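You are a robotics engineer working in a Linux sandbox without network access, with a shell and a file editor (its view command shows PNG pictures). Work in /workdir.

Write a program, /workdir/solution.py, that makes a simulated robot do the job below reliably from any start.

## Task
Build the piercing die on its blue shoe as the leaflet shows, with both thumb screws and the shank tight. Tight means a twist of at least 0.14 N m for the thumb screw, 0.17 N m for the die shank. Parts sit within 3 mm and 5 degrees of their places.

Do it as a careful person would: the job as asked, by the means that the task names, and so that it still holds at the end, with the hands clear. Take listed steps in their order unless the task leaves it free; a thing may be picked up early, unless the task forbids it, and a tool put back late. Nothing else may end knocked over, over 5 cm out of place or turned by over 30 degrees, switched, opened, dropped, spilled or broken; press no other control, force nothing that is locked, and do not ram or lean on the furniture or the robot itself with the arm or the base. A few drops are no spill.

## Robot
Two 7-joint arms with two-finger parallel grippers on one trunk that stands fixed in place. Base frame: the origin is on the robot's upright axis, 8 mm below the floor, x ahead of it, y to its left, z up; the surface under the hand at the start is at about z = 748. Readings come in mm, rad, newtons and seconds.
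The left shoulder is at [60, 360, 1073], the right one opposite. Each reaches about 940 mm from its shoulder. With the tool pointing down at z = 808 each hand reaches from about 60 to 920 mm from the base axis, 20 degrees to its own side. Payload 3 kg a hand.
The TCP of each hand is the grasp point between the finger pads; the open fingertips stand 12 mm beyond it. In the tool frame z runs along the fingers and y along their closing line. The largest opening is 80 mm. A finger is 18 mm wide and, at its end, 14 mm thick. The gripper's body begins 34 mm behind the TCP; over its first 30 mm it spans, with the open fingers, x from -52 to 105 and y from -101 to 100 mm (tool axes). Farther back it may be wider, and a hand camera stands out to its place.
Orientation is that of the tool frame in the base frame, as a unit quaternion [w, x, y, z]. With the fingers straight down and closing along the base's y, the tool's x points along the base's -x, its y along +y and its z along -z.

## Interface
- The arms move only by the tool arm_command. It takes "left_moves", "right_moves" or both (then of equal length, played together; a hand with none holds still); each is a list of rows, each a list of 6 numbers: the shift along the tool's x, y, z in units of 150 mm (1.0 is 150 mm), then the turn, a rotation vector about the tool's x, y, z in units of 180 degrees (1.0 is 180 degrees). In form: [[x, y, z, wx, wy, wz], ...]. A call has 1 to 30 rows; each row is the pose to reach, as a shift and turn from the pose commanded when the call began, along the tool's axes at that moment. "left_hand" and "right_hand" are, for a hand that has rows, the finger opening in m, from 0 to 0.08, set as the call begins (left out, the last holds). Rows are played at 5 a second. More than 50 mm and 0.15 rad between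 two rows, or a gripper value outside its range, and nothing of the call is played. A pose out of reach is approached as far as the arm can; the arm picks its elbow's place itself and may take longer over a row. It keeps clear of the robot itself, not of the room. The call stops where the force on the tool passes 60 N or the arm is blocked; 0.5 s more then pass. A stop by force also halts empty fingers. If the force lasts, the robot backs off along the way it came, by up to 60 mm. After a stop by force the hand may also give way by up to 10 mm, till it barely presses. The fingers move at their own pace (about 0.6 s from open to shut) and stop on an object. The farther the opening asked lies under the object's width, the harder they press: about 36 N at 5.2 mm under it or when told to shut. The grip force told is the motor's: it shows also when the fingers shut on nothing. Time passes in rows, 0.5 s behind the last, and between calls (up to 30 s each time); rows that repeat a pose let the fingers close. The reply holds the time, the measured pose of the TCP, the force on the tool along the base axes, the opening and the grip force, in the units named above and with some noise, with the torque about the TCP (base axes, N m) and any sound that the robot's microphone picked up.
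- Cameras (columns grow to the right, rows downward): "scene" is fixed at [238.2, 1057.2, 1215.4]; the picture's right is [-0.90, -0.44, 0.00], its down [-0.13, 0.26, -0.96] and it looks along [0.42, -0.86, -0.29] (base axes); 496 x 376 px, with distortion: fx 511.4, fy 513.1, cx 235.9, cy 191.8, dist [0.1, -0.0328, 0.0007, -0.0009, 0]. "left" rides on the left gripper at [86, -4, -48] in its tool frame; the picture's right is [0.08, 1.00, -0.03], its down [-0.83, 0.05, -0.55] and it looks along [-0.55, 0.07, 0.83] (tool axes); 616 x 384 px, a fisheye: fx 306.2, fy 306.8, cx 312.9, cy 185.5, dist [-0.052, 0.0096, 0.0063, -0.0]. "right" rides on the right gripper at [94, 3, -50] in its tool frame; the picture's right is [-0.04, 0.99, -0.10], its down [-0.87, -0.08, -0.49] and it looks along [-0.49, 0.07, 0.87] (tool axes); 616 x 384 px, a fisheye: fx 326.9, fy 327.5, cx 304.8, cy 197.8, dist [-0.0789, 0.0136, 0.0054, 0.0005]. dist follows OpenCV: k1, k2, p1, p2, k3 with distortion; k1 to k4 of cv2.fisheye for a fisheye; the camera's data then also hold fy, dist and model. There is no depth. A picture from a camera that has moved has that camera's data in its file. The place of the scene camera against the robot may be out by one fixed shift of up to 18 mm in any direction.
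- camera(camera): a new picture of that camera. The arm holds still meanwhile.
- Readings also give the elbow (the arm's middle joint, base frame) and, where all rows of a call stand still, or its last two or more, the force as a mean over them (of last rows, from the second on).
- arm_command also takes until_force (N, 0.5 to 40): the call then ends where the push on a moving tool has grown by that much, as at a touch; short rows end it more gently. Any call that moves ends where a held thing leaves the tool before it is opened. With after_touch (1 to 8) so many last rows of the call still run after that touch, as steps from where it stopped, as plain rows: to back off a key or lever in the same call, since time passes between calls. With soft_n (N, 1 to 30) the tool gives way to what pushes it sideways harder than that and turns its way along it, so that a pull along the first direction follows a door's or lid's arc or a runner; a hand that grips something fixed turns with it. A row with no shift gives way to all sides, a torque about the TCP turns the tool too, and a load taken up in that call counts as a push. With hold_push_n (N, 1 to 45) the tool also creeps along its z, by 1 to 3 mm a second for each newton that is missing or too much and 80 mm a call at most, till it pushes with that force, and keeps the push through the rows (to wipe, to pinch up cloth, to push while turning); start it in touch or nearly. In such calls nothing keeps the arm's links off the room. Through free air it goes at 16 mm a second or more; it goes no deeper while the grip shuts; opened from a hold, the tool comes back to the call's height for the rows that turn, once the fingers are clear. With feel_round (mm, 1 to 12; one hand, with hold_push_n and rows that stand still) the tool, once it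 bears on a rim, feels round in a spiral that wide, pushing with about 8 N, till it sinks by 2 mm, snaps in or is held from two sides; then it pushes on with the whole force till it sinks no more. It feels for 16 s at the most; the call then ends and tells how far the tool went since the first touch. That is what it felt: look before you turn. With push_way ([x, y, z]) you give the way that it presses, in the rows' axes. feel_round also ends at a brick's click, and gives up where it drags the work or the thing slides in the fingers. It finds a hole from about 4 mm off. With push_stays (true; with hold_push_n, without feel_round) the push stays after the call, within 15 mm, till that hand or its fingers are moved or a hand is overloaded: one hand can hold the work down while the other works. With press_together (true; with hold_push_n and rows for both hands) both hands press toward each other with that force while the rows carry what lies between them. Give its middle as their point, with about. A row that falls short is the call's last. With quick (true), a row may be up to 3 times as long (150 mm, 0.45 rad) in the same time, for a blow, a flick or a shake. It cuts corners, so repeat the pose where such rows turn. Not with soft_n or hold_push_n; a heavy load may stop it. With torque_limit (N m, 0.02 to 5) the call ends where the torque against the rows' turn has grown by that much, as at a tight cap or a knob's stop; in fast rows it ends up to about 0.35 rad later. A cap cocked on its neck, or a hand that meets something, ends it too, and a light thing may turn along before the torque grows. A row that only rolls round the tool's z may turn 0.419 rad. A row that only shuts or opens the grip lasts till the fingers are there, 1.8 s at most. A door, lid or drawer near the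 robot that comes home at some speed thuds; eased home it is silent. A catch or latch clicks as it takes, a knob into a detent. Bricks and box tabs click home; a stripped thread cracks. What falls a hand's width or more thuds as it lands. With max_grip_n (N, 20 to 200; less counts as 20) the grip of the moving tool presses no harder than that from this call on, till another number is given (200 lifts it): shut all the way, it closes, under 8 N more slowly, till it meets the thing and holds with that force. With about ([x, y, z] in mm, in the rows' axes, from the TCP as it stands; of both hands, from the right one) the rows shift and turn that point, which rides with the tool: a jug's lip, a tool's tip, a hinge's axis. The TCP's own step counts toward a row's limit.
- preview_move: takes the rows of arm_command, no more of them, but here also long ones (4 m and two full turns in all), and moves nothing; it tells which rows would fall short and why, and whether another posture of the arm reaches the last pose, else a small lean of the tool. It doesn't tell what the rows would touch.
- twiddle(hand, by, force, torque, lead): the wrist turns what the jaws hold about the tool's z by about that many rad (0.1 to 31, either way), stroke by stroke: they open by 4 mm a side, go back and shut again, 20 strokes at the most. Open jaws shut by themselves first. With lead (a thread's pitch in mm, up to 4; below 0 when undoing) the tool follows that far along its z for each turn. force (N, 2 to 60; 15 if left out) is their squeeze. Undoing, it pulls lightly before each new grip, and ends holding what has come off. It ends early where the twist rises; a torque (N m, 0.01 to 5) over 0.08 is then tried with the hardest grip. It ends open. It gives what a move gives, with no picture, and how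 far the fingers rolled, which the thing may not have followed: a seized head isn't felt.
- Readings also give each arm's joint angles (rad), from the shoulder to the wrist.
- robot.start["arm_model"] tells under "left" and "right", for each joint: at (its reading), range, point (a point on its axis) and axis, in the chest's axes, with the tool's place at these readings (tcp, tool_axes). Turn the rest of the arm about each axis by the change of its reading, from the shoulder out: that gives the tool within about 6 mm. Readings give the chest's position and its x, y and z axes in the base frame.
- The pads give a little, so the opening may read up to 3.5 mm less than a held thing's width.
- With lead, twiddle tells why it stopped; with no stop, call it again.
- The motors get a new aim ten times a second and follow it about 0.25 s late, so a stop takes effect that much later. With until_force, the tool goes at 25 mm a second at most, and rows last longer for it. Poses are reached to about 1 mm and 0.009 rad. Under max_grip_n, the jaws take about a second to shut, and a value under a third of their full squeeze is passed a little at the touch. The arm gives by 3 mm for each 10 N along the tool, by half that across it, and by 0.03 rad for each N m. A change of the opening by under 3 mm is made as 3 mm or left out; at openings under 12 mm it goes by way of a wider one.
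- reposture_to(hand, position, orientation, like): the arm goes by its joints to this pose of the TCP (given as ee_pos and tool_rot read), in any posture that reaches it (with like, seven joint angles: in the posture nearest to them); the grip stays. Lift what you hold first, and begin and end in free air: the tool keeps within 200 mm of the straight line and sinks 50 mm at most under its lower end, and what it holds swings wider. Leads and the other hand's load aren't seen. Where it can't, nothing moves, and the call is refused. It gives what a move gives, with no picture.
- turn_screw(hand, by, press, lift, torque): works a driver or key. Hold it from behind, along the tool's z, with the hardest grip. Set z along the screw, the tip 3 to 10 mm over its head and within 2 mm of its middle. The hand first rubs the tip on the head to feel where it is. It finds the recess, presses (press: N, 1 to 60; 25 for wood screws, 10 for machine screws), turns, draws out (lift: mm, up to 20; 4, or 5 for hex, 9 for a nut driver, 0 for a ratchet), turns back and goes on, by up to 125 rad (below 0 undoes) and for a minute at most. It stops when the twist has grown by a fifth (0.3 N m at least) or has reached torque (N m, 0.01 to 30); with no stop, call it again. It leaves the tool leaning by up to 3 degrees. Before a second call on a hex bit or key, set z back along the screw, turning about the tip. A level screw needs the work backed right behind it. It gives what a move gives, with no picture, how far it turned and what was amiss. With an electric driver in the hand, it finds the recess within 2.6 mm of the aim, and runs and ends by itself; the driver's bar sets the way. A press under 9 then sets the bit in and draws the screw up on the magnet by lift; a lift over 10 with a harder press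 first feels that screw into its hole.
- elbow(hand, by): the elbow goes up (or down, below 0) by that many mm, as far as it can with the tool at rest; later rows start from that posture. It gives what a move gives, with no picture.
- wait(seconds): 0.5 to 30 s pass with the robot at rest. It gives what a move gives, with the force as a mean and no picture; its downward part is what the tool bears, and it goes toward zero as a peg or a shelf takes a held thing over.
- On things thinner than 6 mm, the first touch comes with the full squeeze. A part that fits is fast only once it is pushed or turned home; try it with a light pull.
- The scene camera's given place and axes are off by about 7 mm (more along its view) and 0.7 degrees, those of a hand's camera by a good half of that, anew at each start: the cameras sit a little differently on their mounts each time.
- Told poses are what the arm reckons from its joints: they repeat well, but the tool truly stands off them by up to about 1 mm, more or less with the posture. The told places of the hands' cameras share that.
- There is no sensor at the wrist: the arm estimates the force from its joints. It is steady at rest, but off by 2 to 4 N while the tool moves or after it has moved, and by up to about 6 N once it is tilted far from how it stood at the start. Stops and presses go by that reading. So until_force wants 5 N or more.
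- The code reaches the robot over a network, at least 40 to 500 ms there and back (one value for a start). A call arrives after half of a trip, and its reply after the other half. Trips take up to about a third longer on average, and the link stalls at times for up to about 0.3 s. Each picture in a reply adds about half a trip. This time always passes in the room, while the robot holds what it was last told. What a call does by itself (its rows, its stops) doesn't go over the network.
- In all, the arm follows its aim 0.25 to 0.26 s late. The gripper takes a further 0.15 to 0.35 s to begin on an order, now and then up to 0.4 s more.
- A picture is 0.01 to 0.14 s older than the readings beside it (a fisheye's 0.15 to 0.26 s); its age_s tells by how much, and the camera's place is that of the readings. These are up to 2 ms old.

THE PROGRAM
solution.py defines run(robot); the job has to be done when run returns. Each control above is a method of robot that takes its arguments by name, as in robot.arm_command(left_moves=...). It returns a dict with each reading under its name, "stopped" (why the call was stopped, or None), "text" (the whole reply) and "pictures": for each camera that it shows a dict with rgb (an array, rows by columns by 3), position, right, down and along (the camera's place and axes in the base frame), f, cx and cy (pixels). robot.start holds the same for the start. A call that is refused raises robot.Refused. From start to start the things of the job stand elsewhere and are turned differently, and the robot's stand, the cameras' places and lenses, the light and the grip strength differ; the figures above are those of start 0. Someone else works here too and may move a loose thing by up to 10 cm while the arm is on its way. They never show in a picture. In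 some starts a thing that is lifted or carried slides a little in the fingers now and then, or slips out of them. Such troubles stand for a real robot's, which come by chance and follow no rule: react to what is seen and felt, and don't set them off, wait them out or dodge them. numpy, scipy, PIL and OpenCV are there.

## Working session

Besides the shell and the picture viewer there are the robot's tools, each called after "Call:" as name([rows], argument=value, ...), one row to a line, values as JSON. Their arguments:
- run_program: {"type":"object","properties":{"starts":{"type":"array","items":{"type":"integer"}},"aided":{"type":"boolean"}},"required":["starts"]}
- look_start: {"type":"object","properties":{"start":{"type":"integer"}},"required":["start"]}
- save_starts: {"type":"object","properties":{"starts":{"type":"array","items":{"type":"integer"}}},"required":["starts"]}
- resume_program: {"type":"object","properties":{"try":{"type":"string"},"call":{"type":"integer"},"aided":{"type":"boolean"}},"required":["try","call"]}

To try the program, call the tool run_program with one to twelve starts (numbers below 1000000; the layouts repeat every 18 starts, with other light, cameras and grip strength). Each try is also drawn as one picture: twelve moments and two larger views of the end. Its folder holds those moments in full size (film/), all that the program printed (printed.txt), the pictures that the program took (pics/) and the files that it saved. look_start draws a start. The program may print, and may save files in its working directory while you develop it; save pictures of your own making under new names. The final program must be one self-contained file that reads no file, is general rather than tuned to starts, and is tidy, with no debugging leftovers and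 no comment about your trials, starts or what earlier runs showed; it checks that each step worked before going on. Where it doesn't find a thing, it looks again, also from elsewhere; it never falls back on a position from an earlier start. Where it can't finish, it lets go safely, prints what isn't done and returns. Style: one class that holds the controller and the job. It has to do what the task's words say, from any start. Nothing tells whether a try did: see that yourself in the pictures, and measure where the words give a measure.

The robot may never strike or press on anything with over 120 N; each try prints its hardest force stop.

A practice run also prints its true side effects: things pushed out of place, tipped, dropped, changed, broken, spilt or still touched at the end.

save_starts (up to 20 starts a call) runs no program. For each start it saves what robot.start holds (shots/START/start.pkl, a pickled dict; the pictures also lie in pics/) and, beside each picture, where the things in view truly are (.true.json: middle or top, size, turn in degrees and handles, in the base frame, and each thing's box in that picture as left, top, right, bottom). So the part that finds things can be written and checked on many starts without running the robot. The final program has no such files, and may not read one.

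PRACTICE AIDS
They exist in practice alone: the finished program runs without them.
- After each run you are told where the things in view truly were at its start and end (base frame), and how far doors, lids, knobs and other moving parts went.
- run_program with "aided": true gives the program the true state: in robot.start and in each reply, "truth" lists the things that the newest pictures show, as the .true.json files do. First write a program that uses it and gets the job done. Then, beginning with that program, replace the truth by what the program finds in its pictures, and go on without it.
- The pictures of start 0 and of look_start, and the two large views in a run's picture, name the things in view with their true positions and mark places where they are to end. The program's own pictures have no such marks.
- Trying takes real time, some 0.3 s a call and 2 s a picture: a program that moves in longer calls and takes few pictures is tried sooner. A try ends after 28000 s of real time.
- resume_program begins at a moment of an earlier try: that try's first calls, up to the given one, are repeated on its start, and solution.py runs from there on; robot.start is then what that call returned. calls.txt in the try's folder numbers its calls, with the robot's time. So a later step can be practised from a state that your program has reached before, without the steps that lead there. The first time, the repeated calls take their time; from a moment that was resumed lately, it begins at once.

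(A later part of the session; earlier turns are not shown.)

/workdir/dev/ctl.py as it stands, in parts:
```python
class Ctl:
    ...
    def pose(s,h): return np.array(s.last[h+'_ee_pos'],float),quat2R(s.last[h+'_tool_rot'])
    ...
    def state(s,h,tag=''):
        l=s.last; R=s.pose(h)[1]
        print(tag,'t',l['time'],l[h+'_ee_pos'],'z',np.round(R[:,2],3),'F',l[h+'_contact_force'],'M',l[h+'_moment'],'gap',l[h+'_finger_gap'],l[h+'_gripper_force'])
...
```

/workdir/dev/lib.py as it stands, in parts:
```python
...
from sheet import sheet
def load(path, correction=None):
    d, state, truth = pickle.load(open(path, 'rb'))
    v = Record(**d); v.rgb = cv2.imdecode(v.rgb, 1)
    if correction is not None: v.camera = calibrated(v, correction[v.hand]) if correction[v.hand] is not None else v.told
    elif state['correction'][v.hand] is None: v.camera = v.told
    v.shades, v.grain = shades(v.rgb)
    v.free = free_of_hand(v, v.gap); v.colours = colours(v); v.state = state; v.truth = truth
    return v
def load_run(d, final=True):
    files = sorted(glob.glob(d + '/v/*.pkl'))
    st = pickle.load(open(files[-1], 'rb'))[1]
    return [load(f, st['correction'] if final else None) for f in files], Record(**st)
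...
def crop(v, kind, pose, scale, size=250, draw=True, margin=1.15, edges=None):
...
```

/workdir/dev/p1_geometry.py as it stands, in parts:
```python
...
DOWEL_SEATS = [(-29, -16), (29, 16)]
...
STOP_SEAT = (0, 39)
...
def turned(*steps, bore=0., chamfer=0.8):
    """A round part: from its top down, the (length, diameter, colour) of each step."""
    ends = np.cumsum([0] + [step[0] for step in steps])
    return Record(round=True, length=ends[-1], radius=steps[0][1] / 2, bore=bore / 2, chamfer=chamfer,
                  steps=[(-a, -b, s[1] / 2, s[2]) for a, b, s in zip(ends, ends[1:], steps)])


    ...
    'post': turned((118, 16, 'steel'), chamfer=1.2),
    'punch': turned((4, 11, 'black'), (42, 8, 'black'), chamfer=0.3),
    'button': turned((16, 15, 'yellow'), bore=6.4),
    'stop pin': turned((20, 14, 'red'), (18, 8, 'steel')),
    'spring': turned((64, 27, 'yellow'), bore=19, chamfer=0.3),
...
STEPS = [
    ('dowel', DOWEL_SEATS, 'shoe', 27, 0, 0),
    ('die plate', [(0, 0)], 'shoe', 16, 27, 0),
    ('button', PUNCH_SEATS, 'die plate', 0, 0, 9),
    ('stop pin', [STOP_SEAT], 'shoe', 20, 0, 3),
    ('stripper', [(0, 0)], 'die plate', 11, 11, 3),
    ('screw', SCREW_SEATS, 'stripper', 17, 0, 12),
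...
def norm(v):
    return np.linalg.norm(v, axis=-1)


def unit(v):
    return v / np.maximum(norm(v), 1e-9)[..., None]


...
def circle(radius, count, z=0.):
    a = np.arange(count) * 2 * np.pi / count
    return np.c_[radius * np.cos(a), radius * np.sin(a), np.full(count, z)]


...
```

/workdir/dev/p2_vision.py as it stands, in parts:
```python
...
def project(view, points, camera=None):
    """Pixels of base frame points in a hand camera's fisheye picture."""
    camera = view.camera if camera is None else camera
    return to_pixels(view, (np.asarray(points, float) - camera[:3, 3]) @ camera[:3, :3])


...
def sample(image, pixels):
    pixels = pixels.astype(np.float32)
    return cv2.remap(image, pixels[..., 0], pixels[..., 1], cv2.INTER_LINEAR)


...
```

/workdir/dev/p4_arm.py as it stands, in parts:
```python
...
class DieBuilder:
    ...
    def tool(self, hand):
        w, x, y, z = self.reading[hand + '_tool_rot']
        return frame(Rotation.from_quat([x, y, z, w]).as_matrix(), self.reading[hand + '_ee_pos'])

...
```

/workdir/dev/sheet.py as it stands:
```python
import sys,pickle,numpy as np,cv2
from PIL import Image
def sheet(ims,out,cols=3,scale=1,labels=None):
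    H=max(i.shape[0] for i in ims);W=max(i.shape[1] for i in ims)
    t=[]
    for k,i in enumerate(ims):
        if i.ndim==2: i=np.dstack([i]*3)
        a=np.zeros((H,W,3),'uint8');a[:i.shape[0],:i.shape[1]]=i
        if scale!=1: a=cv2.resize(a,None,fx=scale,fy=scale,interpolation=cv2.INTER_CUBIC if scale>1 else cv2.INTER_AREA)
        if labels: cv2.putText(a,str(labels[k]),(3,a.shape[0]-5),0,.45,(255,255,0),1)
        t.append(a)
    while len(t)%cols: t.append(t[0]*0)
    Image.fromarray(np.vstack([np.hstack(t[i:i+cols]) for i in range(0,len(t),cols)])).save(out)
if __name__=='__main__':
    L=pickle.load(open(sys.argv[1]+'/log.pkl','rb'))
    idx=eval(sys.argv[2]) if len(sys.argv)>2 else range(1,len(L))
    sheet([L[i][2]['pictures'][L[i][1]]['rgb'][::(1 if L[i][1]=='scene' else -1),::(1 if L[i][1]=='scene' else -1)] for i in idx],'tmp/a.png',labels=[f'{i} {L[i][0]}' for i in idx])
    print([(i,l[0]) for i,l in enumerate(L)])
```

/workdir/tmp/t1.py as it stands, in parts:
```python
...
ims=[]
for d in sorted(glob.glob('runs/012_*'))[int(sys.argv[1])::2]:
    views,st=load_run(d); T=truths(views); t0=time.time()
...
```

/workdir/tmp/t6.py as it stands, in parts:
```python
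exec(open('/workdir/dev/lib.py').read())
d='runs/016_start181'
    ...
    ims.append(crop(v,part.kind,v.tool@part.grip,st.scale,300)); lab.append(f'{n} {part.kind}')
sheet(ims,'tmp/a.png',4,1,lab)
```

View /workdir/runs/016_start181/film.png

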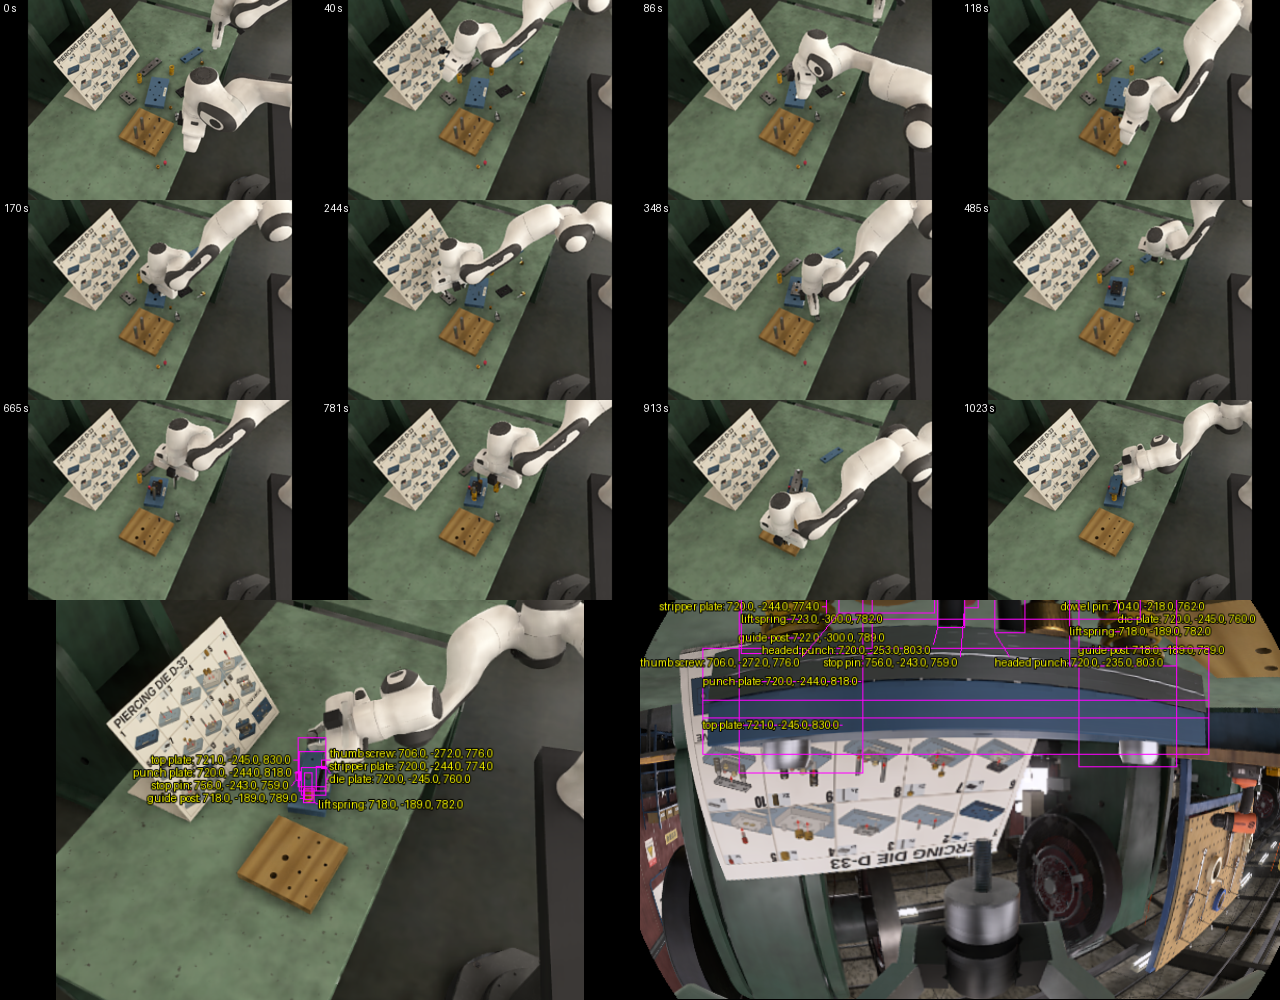

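```bash
cd /workdir; tail -25 runs/016_start181/log.txt | cut -c1-200; sed -n '74,84p' runs/016_start181/trace.txt | cut -c1-600; tail -12 runs/017_start181/trace.txt | cut -c1-700; cat runs/016_start181/printed.txt
```

```text
[587 t997 r1080] cand shank 2 0.471 0.820 596.186 -122.195 0.996 0.509
[587 t997 r1080] cand shank 2 0.203 0.209 500.186 -75.695 0.642 0.000
[587 t997 r1080] cand shank 3 0.739 0.281 593.186 -119.195 0.723 0.019
[587 t997 r1080] cand shank 3 0.622 0.380 585.686 -108.695 0.786 0.081
[587 t997 r1080] found shank 0.509 [584.34 -98.66 742.38] 0.000
[587 t997 r1080] confirm shank 0.823 [0.83 0.8 ] [584.27 -98.68 742.38] [-0.07 -0.02 -0.  ]
[587 t997 r1080] plan shank right 3.785 [-12.81   0.    -0.43] [ 0.14 -0.36 -0.92] [ 0.9   0.19 -0.38]
[589 t1000 r1083] confirm shank 0.787 [0.83 0.79 0.71] [584.16 -98.76 742.22] [-0.11 -0.07 -0.16]
[591 t1003 r1085]   stage 24.640 [ 0.61 -0.15 25.38] [-0.4 -0.5 -1.2]
[592 t1005 r1086]   stage 2.500 [-0.59  0.45  1.98] [-0.1 -0.4 -0.4]
[593 t1006 r1087]   stage 0 [ 0.31 -0.35  0.58] [ 0.  -0.6 -0.6]
[594 t1008 r1088] grip 22.200 23.219 [-13.44   0.    -0.07] [-0.1 -0.7 -0.5]
[595 t1009 r1089] lifted 22.200 [ 0.1 -0.1 -2.1]
[599 t1017 r1099] slab top plate 0.971 [ 721.12 -244.77  835.66] [ 1.   -0.29 -0.11] 2.018
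[601 t1023 r1105] Traceback (most recent call last):
  File "solution.py", line 1313, in run
    b.insert(part, seat, b.pick(part, b.goal_of(seat)))
    ~~~~~~~~^^^^^^^^^^^^^^^^^^^^^^^^^^^^^^^^^^^^^^^^^^^
  File "solution.py", line 1221, in insert
    self.reach(hand, shifted(plan.place, home() + (travel + 20) * UP - placed(plan.place, foot())))
    ~~~~~~~~~~^^^^^^^^^^^^^^^^^^^^^^^^^^^^^^^^^^^^^^^^^^^^^^^^^^^^^^^^^^^^^^^^^^^^^^^^^^^^^^^^^^^^^
  File "solution.py", line 834, in reach
    raise Failure(f'the {hand} arm does not reach {goal[:3, 3].round()}')
<run_path>.Failure: the right arm does not reach [ 716. -246.  896.]

126 arm_command {'right_moves': 20} t240.9 [782.0, -141.0, 847.8] F[-1.2, -0.4, -1.4] M[-0.2, -0.08, 0.16] gap 79.8 0.0 q7 -1.998 
127 camera {'camera': 'right'}  taken
128 arm_command {'right_moves': 11} t243.9 [816.1, -191.6, 805.1] F[-1.0, 0.8, 0.4] M[-0.17, -0.13, 0.05] gap 79.8 0.0 q7 -1.951 
129 camera {'camera': 'right'}  taken
130 arm_command {'right_moves': 11} t247.0 [850.2, -179.1, 784.7] F[-2.0, -0.2, -0.7] M[-0.05, -0.06, 0.22] gap 79.8 0.0 q7 -2.0 
131 camera {'camera': 'right'}  taken
132 arm_command {'right_moves': 1, 'right_hand': 0.06229469543148962} t248.3 [850.2, -179.1, 784.7] F[-2.0, -0.2, -0.6] M[-0.06, -0.05, 0.22] gap 62.7 0.0 q7 -2.0 
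133 arm_command {'right_moves': 5, 'until_force': 10} t250.2 [850.2, -178.8, 762.5] F[-2.2, 0.6, 0.1] M[-0.15, -0.1, 0.2] gap 62.7 0.0 q7 -1.993 
134 arm_command {'right_moves': 5, 'until_force': 10} t251.8 [849.5, -179.0, 749.0] F[-1.5, 1.3, 0.0] M[-0.18, -0.05, 0.14] gap 62.7 0.1 q7 -1.988 
135 arm_command {'right_moves': 3, 'until_force': 10} t252.9 [850.0, -179.2, 746.6] F[-1.3, 1.0, -0.1] M[-0.19, -0.03, 0.04] gap 62.7 0.1 q7 -1.99 
136 arm_command {'right_moves': 1, 'right_hand': 0.0} t254.6 [849.9, -179.1, 746.7] F[-1.0, 0.8, -0.2] M[-0.19, -0.11, 0.04] gap 48.0 59.8 q7 -1.99 
373 arm_command {'right_moves': 4} t639.0 [734.1, -216.2, 841.7] F[-0.5, 0.4, -0.9] M[-0.13, -0.18, -0.08] gap 33.9 0.1 q7 0.33 
374 arm_command {'right_moves': 1, 'right_hand': 0.08} t640.4 [734.0, -216.1, 841.6] F[-0.6, 0.3, -0.7] M[-0.11, -0.18, -0.09] gap 79.8 0.0 q7 0.33 
375 arm_command {'right_moves': 1, 'right_hand': 0.034} t641.9 [734.0, -216.1, 841.6] F[-0.6, 0.3, -0.7] M[-0.11, -0.18, -0.09] gap 33.6 0.0 q7 0.33 
376 arm_command {'right_moves': 9} t644.3 [707.3, -271.8, 859.1] F[-0.1, 0.1, -0.6] M[-0.04, 0.01, 0.02] gap 33.6 0.1 q7 0.239 
377 arm_command {'right_moves': 7, 'until_force': 10} t647.0 [707.0, -272.1, 815.3] F[-1.0, 0.0, 0.6] M[-0.1, -0.1, 0.11] gap 33.6 0.1 q7 0.204 
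378 arm_command {'right_moves': 5, 'until_force': 10} t648.6 [706.9, -271.8, 802.7] F[-0.2, 0.3, 0.1] M[-0.19, -0.12, 0.08] gap 33.6 0.1 q7 0.199 
379 arm_command {'right_moves': 3, 'until_force': 10} t649.7 [706.0, -272.0, 799.7] F[0.0, 0.2, -0.5] M[-0.08, -0.04, 0.07] gap 33.6 0.0 q7 0.197 
380 twiddle {'hand': 'right', 'by': 31, 'force': 15, 'torque': 0.22, 'lead': 1.0} t653.6 [706.2, -271.9, 799.8] F[-0.2, 0.4, -0.2] M[-0.13, -0.06, 0.05] gap 0.0 45.8 q7 0.192 fingers rolled: 0.0 | strokes: 0
381 camera {'camera': 'right'}  taken
382 arm_command {'right_moves': 1, 'right_hand': 0.034} t654.8 [706.2, -271.9, 799.8] F[-0.2, 0.4, -0.2] M[-0.14, -0.07, 0.07] gap 33.9 0.0 q7 0.192 
383 arm_command {'right_moves': 4} t656.2 [706.3, -272.3, 840.1] F[-1.7, 1.6, -0.8] M[-0.21, -0.21, -0.05] gap 33.9 0.1 q7 0.218 
384 arm_command {'right_moves': 1, 'right_hand': 0.08} t657.3 [706.2, -272.4, 840.0] F[-1.8, 1.6, -0.8] M[-0.22, -0.21, -0.05] gap 80.1 0.1 q7 0.218 
```

```bash
cd /workdir; head -26 runs/017_start181/log.txt | cut -c1-120; grep -h -i -A6 "preview" runs/0*/printed.txt | head -30 | cut -c1-400; grep -h "feel_round\|until_force': 8" runs/016_start181/trace.txt | head -6 | cut -c1-520; tail -3 runs/016_start181/trace.txt | cut -c1-600; grep -n -i "preview" -r dev/*.py runs/*/solution.py | head -5
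```

```text
[344 t603 r468] still [-0.09  0.3   0.17]
[345 t604 r468] still [-0.09  0.3   0.17]
[346 t606 r469] still [-0.09  0.3   0.17]
[347 t607 r470] down [-0.29  0.3  -0.03]
[348 t608 r470] down [-0.09  0.2   0.07]
[349 t609 r471] down [-0.39  0.4   0.47]
[350 t610 r472] down [-0.39  0.4   0.47]
[351 t611 r472] down [-0.09  0.4  -0.23]
[352 t612 r473] x [-0.49  0.5  -0.03]
[353 t614 r474] x [ 0.21  0.7  -0.03]
[354 t615 r474] x [ 0.01 -0.1   0.07]
[355 t616 r475] -x [ 0.31 -0.3   0.07]
[356 t617 r476] -x [0.11 0.   0.47]
[357 t618 r476] -x [ 0.31 -0.3   0.37]
[358 t619 r477] y [0.21 0.5  0.47]
[359 t620 r478] y [0.11 0.4  0.47]
[360 t622 r479] y [0.21 0.1  0.57]
[361 t623 r479] -y [0.11 0.2  0.47]
[362 t624 r480] -y [0.21 0.4  0.37]
[363 t625 r481] -y [0.21 0.8  0.77]
[364 t626 r481] uf [-0.09  0.2   0.07]
[365 t627 r482] uf [-0.19  0.2   0.47]
[366 t628 r483] uf [-0.29  0.1   0.67]
[367 t630 r484]   stage 15 [-0.2   0.35 14.8 ] [-1.9  0.1 -0.8]
[368 t631 r486]   stage 3 [-0.1  -0.45  3.9 ] [-1.7  1.8  2.1]
[369 t633 r490]   stage 0 [1.4  0.35 2.7 ] [-1.9  1.4  6.4]
78 arm_command {'right_moves': 12, 'until_force': 8} t149.4 [701.5, -214.8, 788.0] F[-1.6, 0.0, -0.4] M[-0.14, -0.11, 0.16] gap 6.3 59.8 q7 -0.977 stopped in row 6 (right hand): the force on the tool changed by as much as was asked; the commanded pose now lies on the row's line, as far along as the tool got
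79 arm_command {'right_moves': 3, 'hold_push_n': 12, 'push_way': [-0.00042824999311767855, -0.0002582305681073692, 0.9999998749594508], 'feel_round': 3} t161.6 [701.8, -217.6, 783.9] F[-1.9, -0.8, -0.2] M[0.0, -0.24, 0.17] gap 6.3 59.7 q7 -0.993 the right tool went since the first touch: [0.5, -3.1, -3.9] | stopped in row 3 (right hand): it sank and bears again, or is held from two sides; the commanded pose is now the measured one
113 arm_command {'right_moves': 13, 'until_force': 8} t217.8 [733.0, -271.4, 778.7] F[-1.7, 1.2, -1.6] M[-0.17, -0.23, 0.09] gap 6.3 60.5 q7 -0.792 stopped in row 12 (right hand): the force on the tool changed by as much as was asked; the commanded pose now lies on the row's line, as far along as the tool got
147 arm_command {'right_moves': 16, 'until_force': 8} t272.1 [718.0, -245.7, 769.2] F[-0.9, 0.3, -3.2] M[-0.13, -0.15, 0.0] gap 48.0 60.2 q7 -1.134 
180 arm_command {'right_moves': 7, 'until_force': 8} t325.1 [720.1, -235.6, 788.7] F[-1.2, 1.3, -1.2] M[-0.16, -0.07, 0.12] gap 12.3 59.6 q7 -1.744 stopped in row 6 (right hand): the force on the tool changed by as much as was asked; the commanded pose now lies on the row's line, as far along as the tool got
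181 arm_command {'right_moves': 3, 'hold_push_n': 12, 'push_way': [0.0006936586588837057, 0.0001377914623650864, 0.9999997499255577], 'feel_round': 3} t329.1 [718.8, -236.6, 779.7] F[-1.2, 1.6, -0.1] M[-0.07, -0.27, 0.09] gap 12.3 59.8 q7 -1.733 the right tool went since the first touch: [-1.2, -1.2, -9.0] | stopped in row 3 (right hand): it sank and bears again, or is held from two sides; the commanded pose is now the measured one
599 camera {'camera': 'right'}  taken
600 arm_command {'right_moves': 15} t1022.2 [717.2, -246.1, 907.3] F[1.0, -1.3, -1.0] M[-0.14, 0.21, 0.25] gap 22.2 59.5 q7 1.236 right hand out of reach, approached as far as the arm can: row 12 (row 12: joint 2, 5 at its end (1 is at the shoulder); short by 10.0 mm and 0.017 rad)
601 arm_command {'right_moves': 6} t1023.4 [716.4, -245.4, 906.2] F[1.1, -0.3, -0.3] M[-0.05, 0.18, 0.0] gap 22.2 60.6 q7 1.234 right hand out of reach, approached as far as the arm can: row 3 (row 3: joint 2, 5 at its end (1 is at the shoulder); short by 11.0 mm and 0.017 rad)
```

```bash
cd /workdir; cat > tmp/t7.py <<'E'
exec(open('/workdir/dev/lib.py').read())
ims=[]
for d in sorted(glob.glob('runs/012_*')):
    files = sorted(glob.glob(d + '/v/*.pkl'))
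    st = pickle.load(open(files[-1], 'rb'))[1]
    vs=[load(f, st['correction']) for f in files[:8]]
    res=2.5
    g=np.stack(np.meshgrid(np.arange(1120,380,-res),np.arange(680,-680,-res),[st['level']+8],indexing='ij'),-1)[:,:,0]
    tot=0;w=1e-6
    for v in vs:
        px=project(v,g); ray=v.camera[:3,3]-g; ww=(unit(ray)[...,2]**12*sample(v.free,px))[...,None]
        tot=tot+ww*sample(v.rgb,px); w=w+ww
    im=np.ascontiguousarray((255*(tot/w/255)**0.7).astype('uint8'))
    for s in (360,-360):
        for r in (790,): cv2.circle(im,(int((680-s)/res),int((1120-60)/res)),int(r/res),(255,0,255),1)
    cv2.putText(im,d[-3:],(5,20),0,0.6,(255,255,0),2); ims.append(im)
cv2.imwrite('tmp/a.png',np.vstack([np.hstack(ims[i:i+3]) for i in (0,3,6)])[...,::-1])
E
python tmp/t7.py
```

```text
(no output)
```

View /workdir/tmp/a.png

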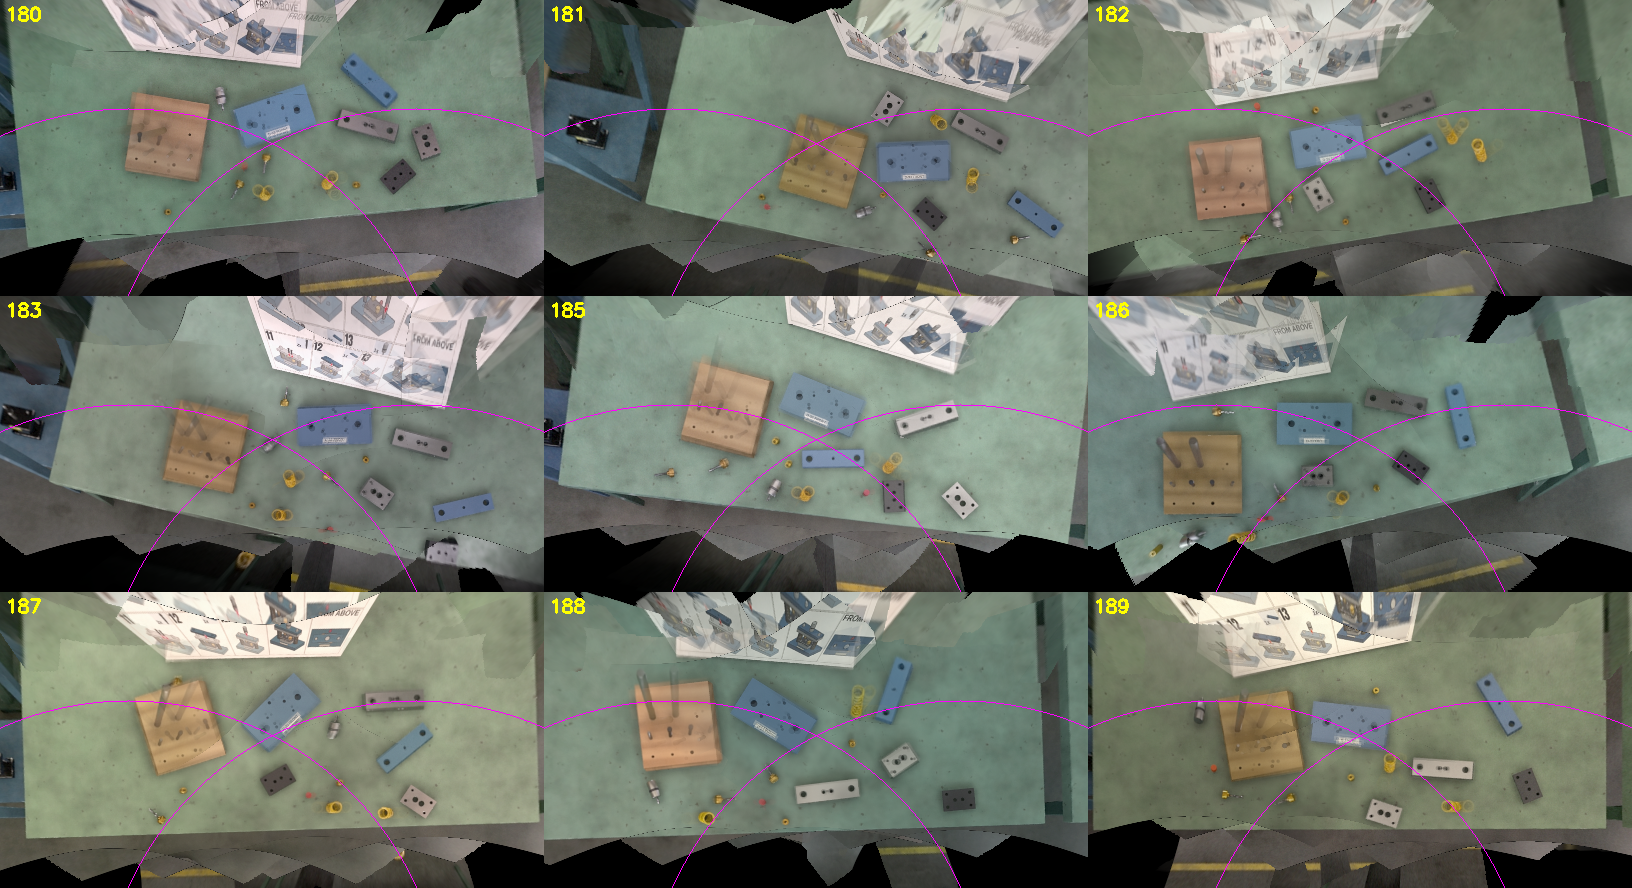

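```bash
cd /workdir; python - <<'E'
import re
p='dev/p1_geometry.py'; s=open(p).read()
s=s.replace("'punch': turned((4, 11, 'black'), (42, 8, 'black'), chamfer=0.3)","'punch': turned((4, 11, 'black'), (34, 8, 'black'), (8, 6, 'black'), chamfer=0.3)")
s=s.replace("turned((20, 14, 'red'), (18, 8, 'steel'))","turned((16, 14, 'red'), (22.5, 8, 'steel'))")
s=s.replace("('dowel', DOWEL_SEATS, 'shoe', 27, 0, 0)","('dowel', DOWEL_SEATS, 'shoe', 29, 0, 0)").replace("('die plate', [(0, 0)], 'shoe', 16, 27, 0)","('die plate', [(0, 0)], 'shoe', 16, 29, 0)")
s=s.replace("('stop pin', [STOP_SEAT], 'shoe', 20, 0, 3)","('stop pin', [STOP_SEAT], 'shoe', 26.5, 0, 0)").replace("('stripper', [(0, 0)], 'die plate', 11, 11, 3)","('stripper', [(0, 0)], 'die plate', 11, 13, 0)")
open(p,'w').write(s)
E
cat > tmp/t8.py <<'E'
exec(open('/workdir/dev/lib.py').read())
d='runs/016_start181'
v=load(d+'/v/0060.pkl'); k=v.state['scale']; print(k, v.state['level'])
seen={}
for f in sorted(glob.glob(d+'/v/*.pkl'))[:30]:
    for t in pickle.load(open(f,'rb'))[2] or []: seen.setdefault(t['name'],t)
for n,t in seen.items(): print(n, {a:(np.round(np.array(b)/ (k if a=='size' else 1),2)) for a,b in t.items() if a in('size','foot_top_z')})
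print(t.keys())
ims=[]
for n in (74,109,176,206,236,294,424,514,543):
    v=load(d+'/v/%04d.pkl'%n); p=v.state['held'][v.hand]
    ims.append(crop(v,p.kind,v.tool@p.grip,k,280,margin=1.5))
for n,kind in ((162,'button'),(164,'button'),(192,'button'),(222,'stop pin'),(224,'stop pin'),(412,'spring')):
    v=load(d+'/v/%04d.pkl'%n); st=load(sorted(f for f in glob.glob(d+'/v/*.pkl') if int(f[-8:-4])>n)[0]).state
    p=min((p for p in st['parts'] if p.kind==kind),key=lambda p:norm(p.pose[:3,3]-v.tool[:3,3]))
    ims.append(crop(v,kind,p.pose,k,280,margin=1.3))
cv2.imwrite('tmp/a.png',np.vstack([np.hstack(ims[i:i+5]) for i in (0,5,10)])[...,::-1])
E
python tmp/t8.py
```

```text
0.928744142913262 730.3165802082464
dowel pin {'size': array([ 7.54,  7.54, 40.92]), 'foot_top_z': array([734., 772.])}
guide post {'size': array([ 16.15,  16.15, 117.36]), 'foot_top_z': array([734., 843.])}
die plate {'size': array([79.68, 51.68, 16.15]), 'foot_top_z': array([730., 745.])}
die button {'size': array([15.07, 15.07, 16.15]), 'foot_top_z': array([730., 745.])}
stripper plate {'size': array([79.68, 51.68, 10.77]), 'foot_top_z': array([730., 740.])}
lift spring {'size': array([26.92, 26.92, 63.53]), 'foot_top_z': array([730., 790.])}
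punch plate {'size': array([156.12,  44.15,  14.  ]), 'foot_top_z': array([730., 743.])}
headed punch {'size': array([10.77, 10.77, 45.22]), 'foot_top_z': array([734., 776.])}
top plate {'size': array([156.12,  44.15,  11.84]), 'foot_top_z': array([730., 741.])}
stop pin {'size': array([14.  , 14.  , 37.69]), 'foot_top_z': array([730., 765.])}
thumb screw {'size': array([21.53, 21.53, 49.53]), 'foot_top_z': array([730., 751.])}
dict_keys(['name', 'centre', 'size', 'yaw', 'tilt', 'foot_top_z'])
```

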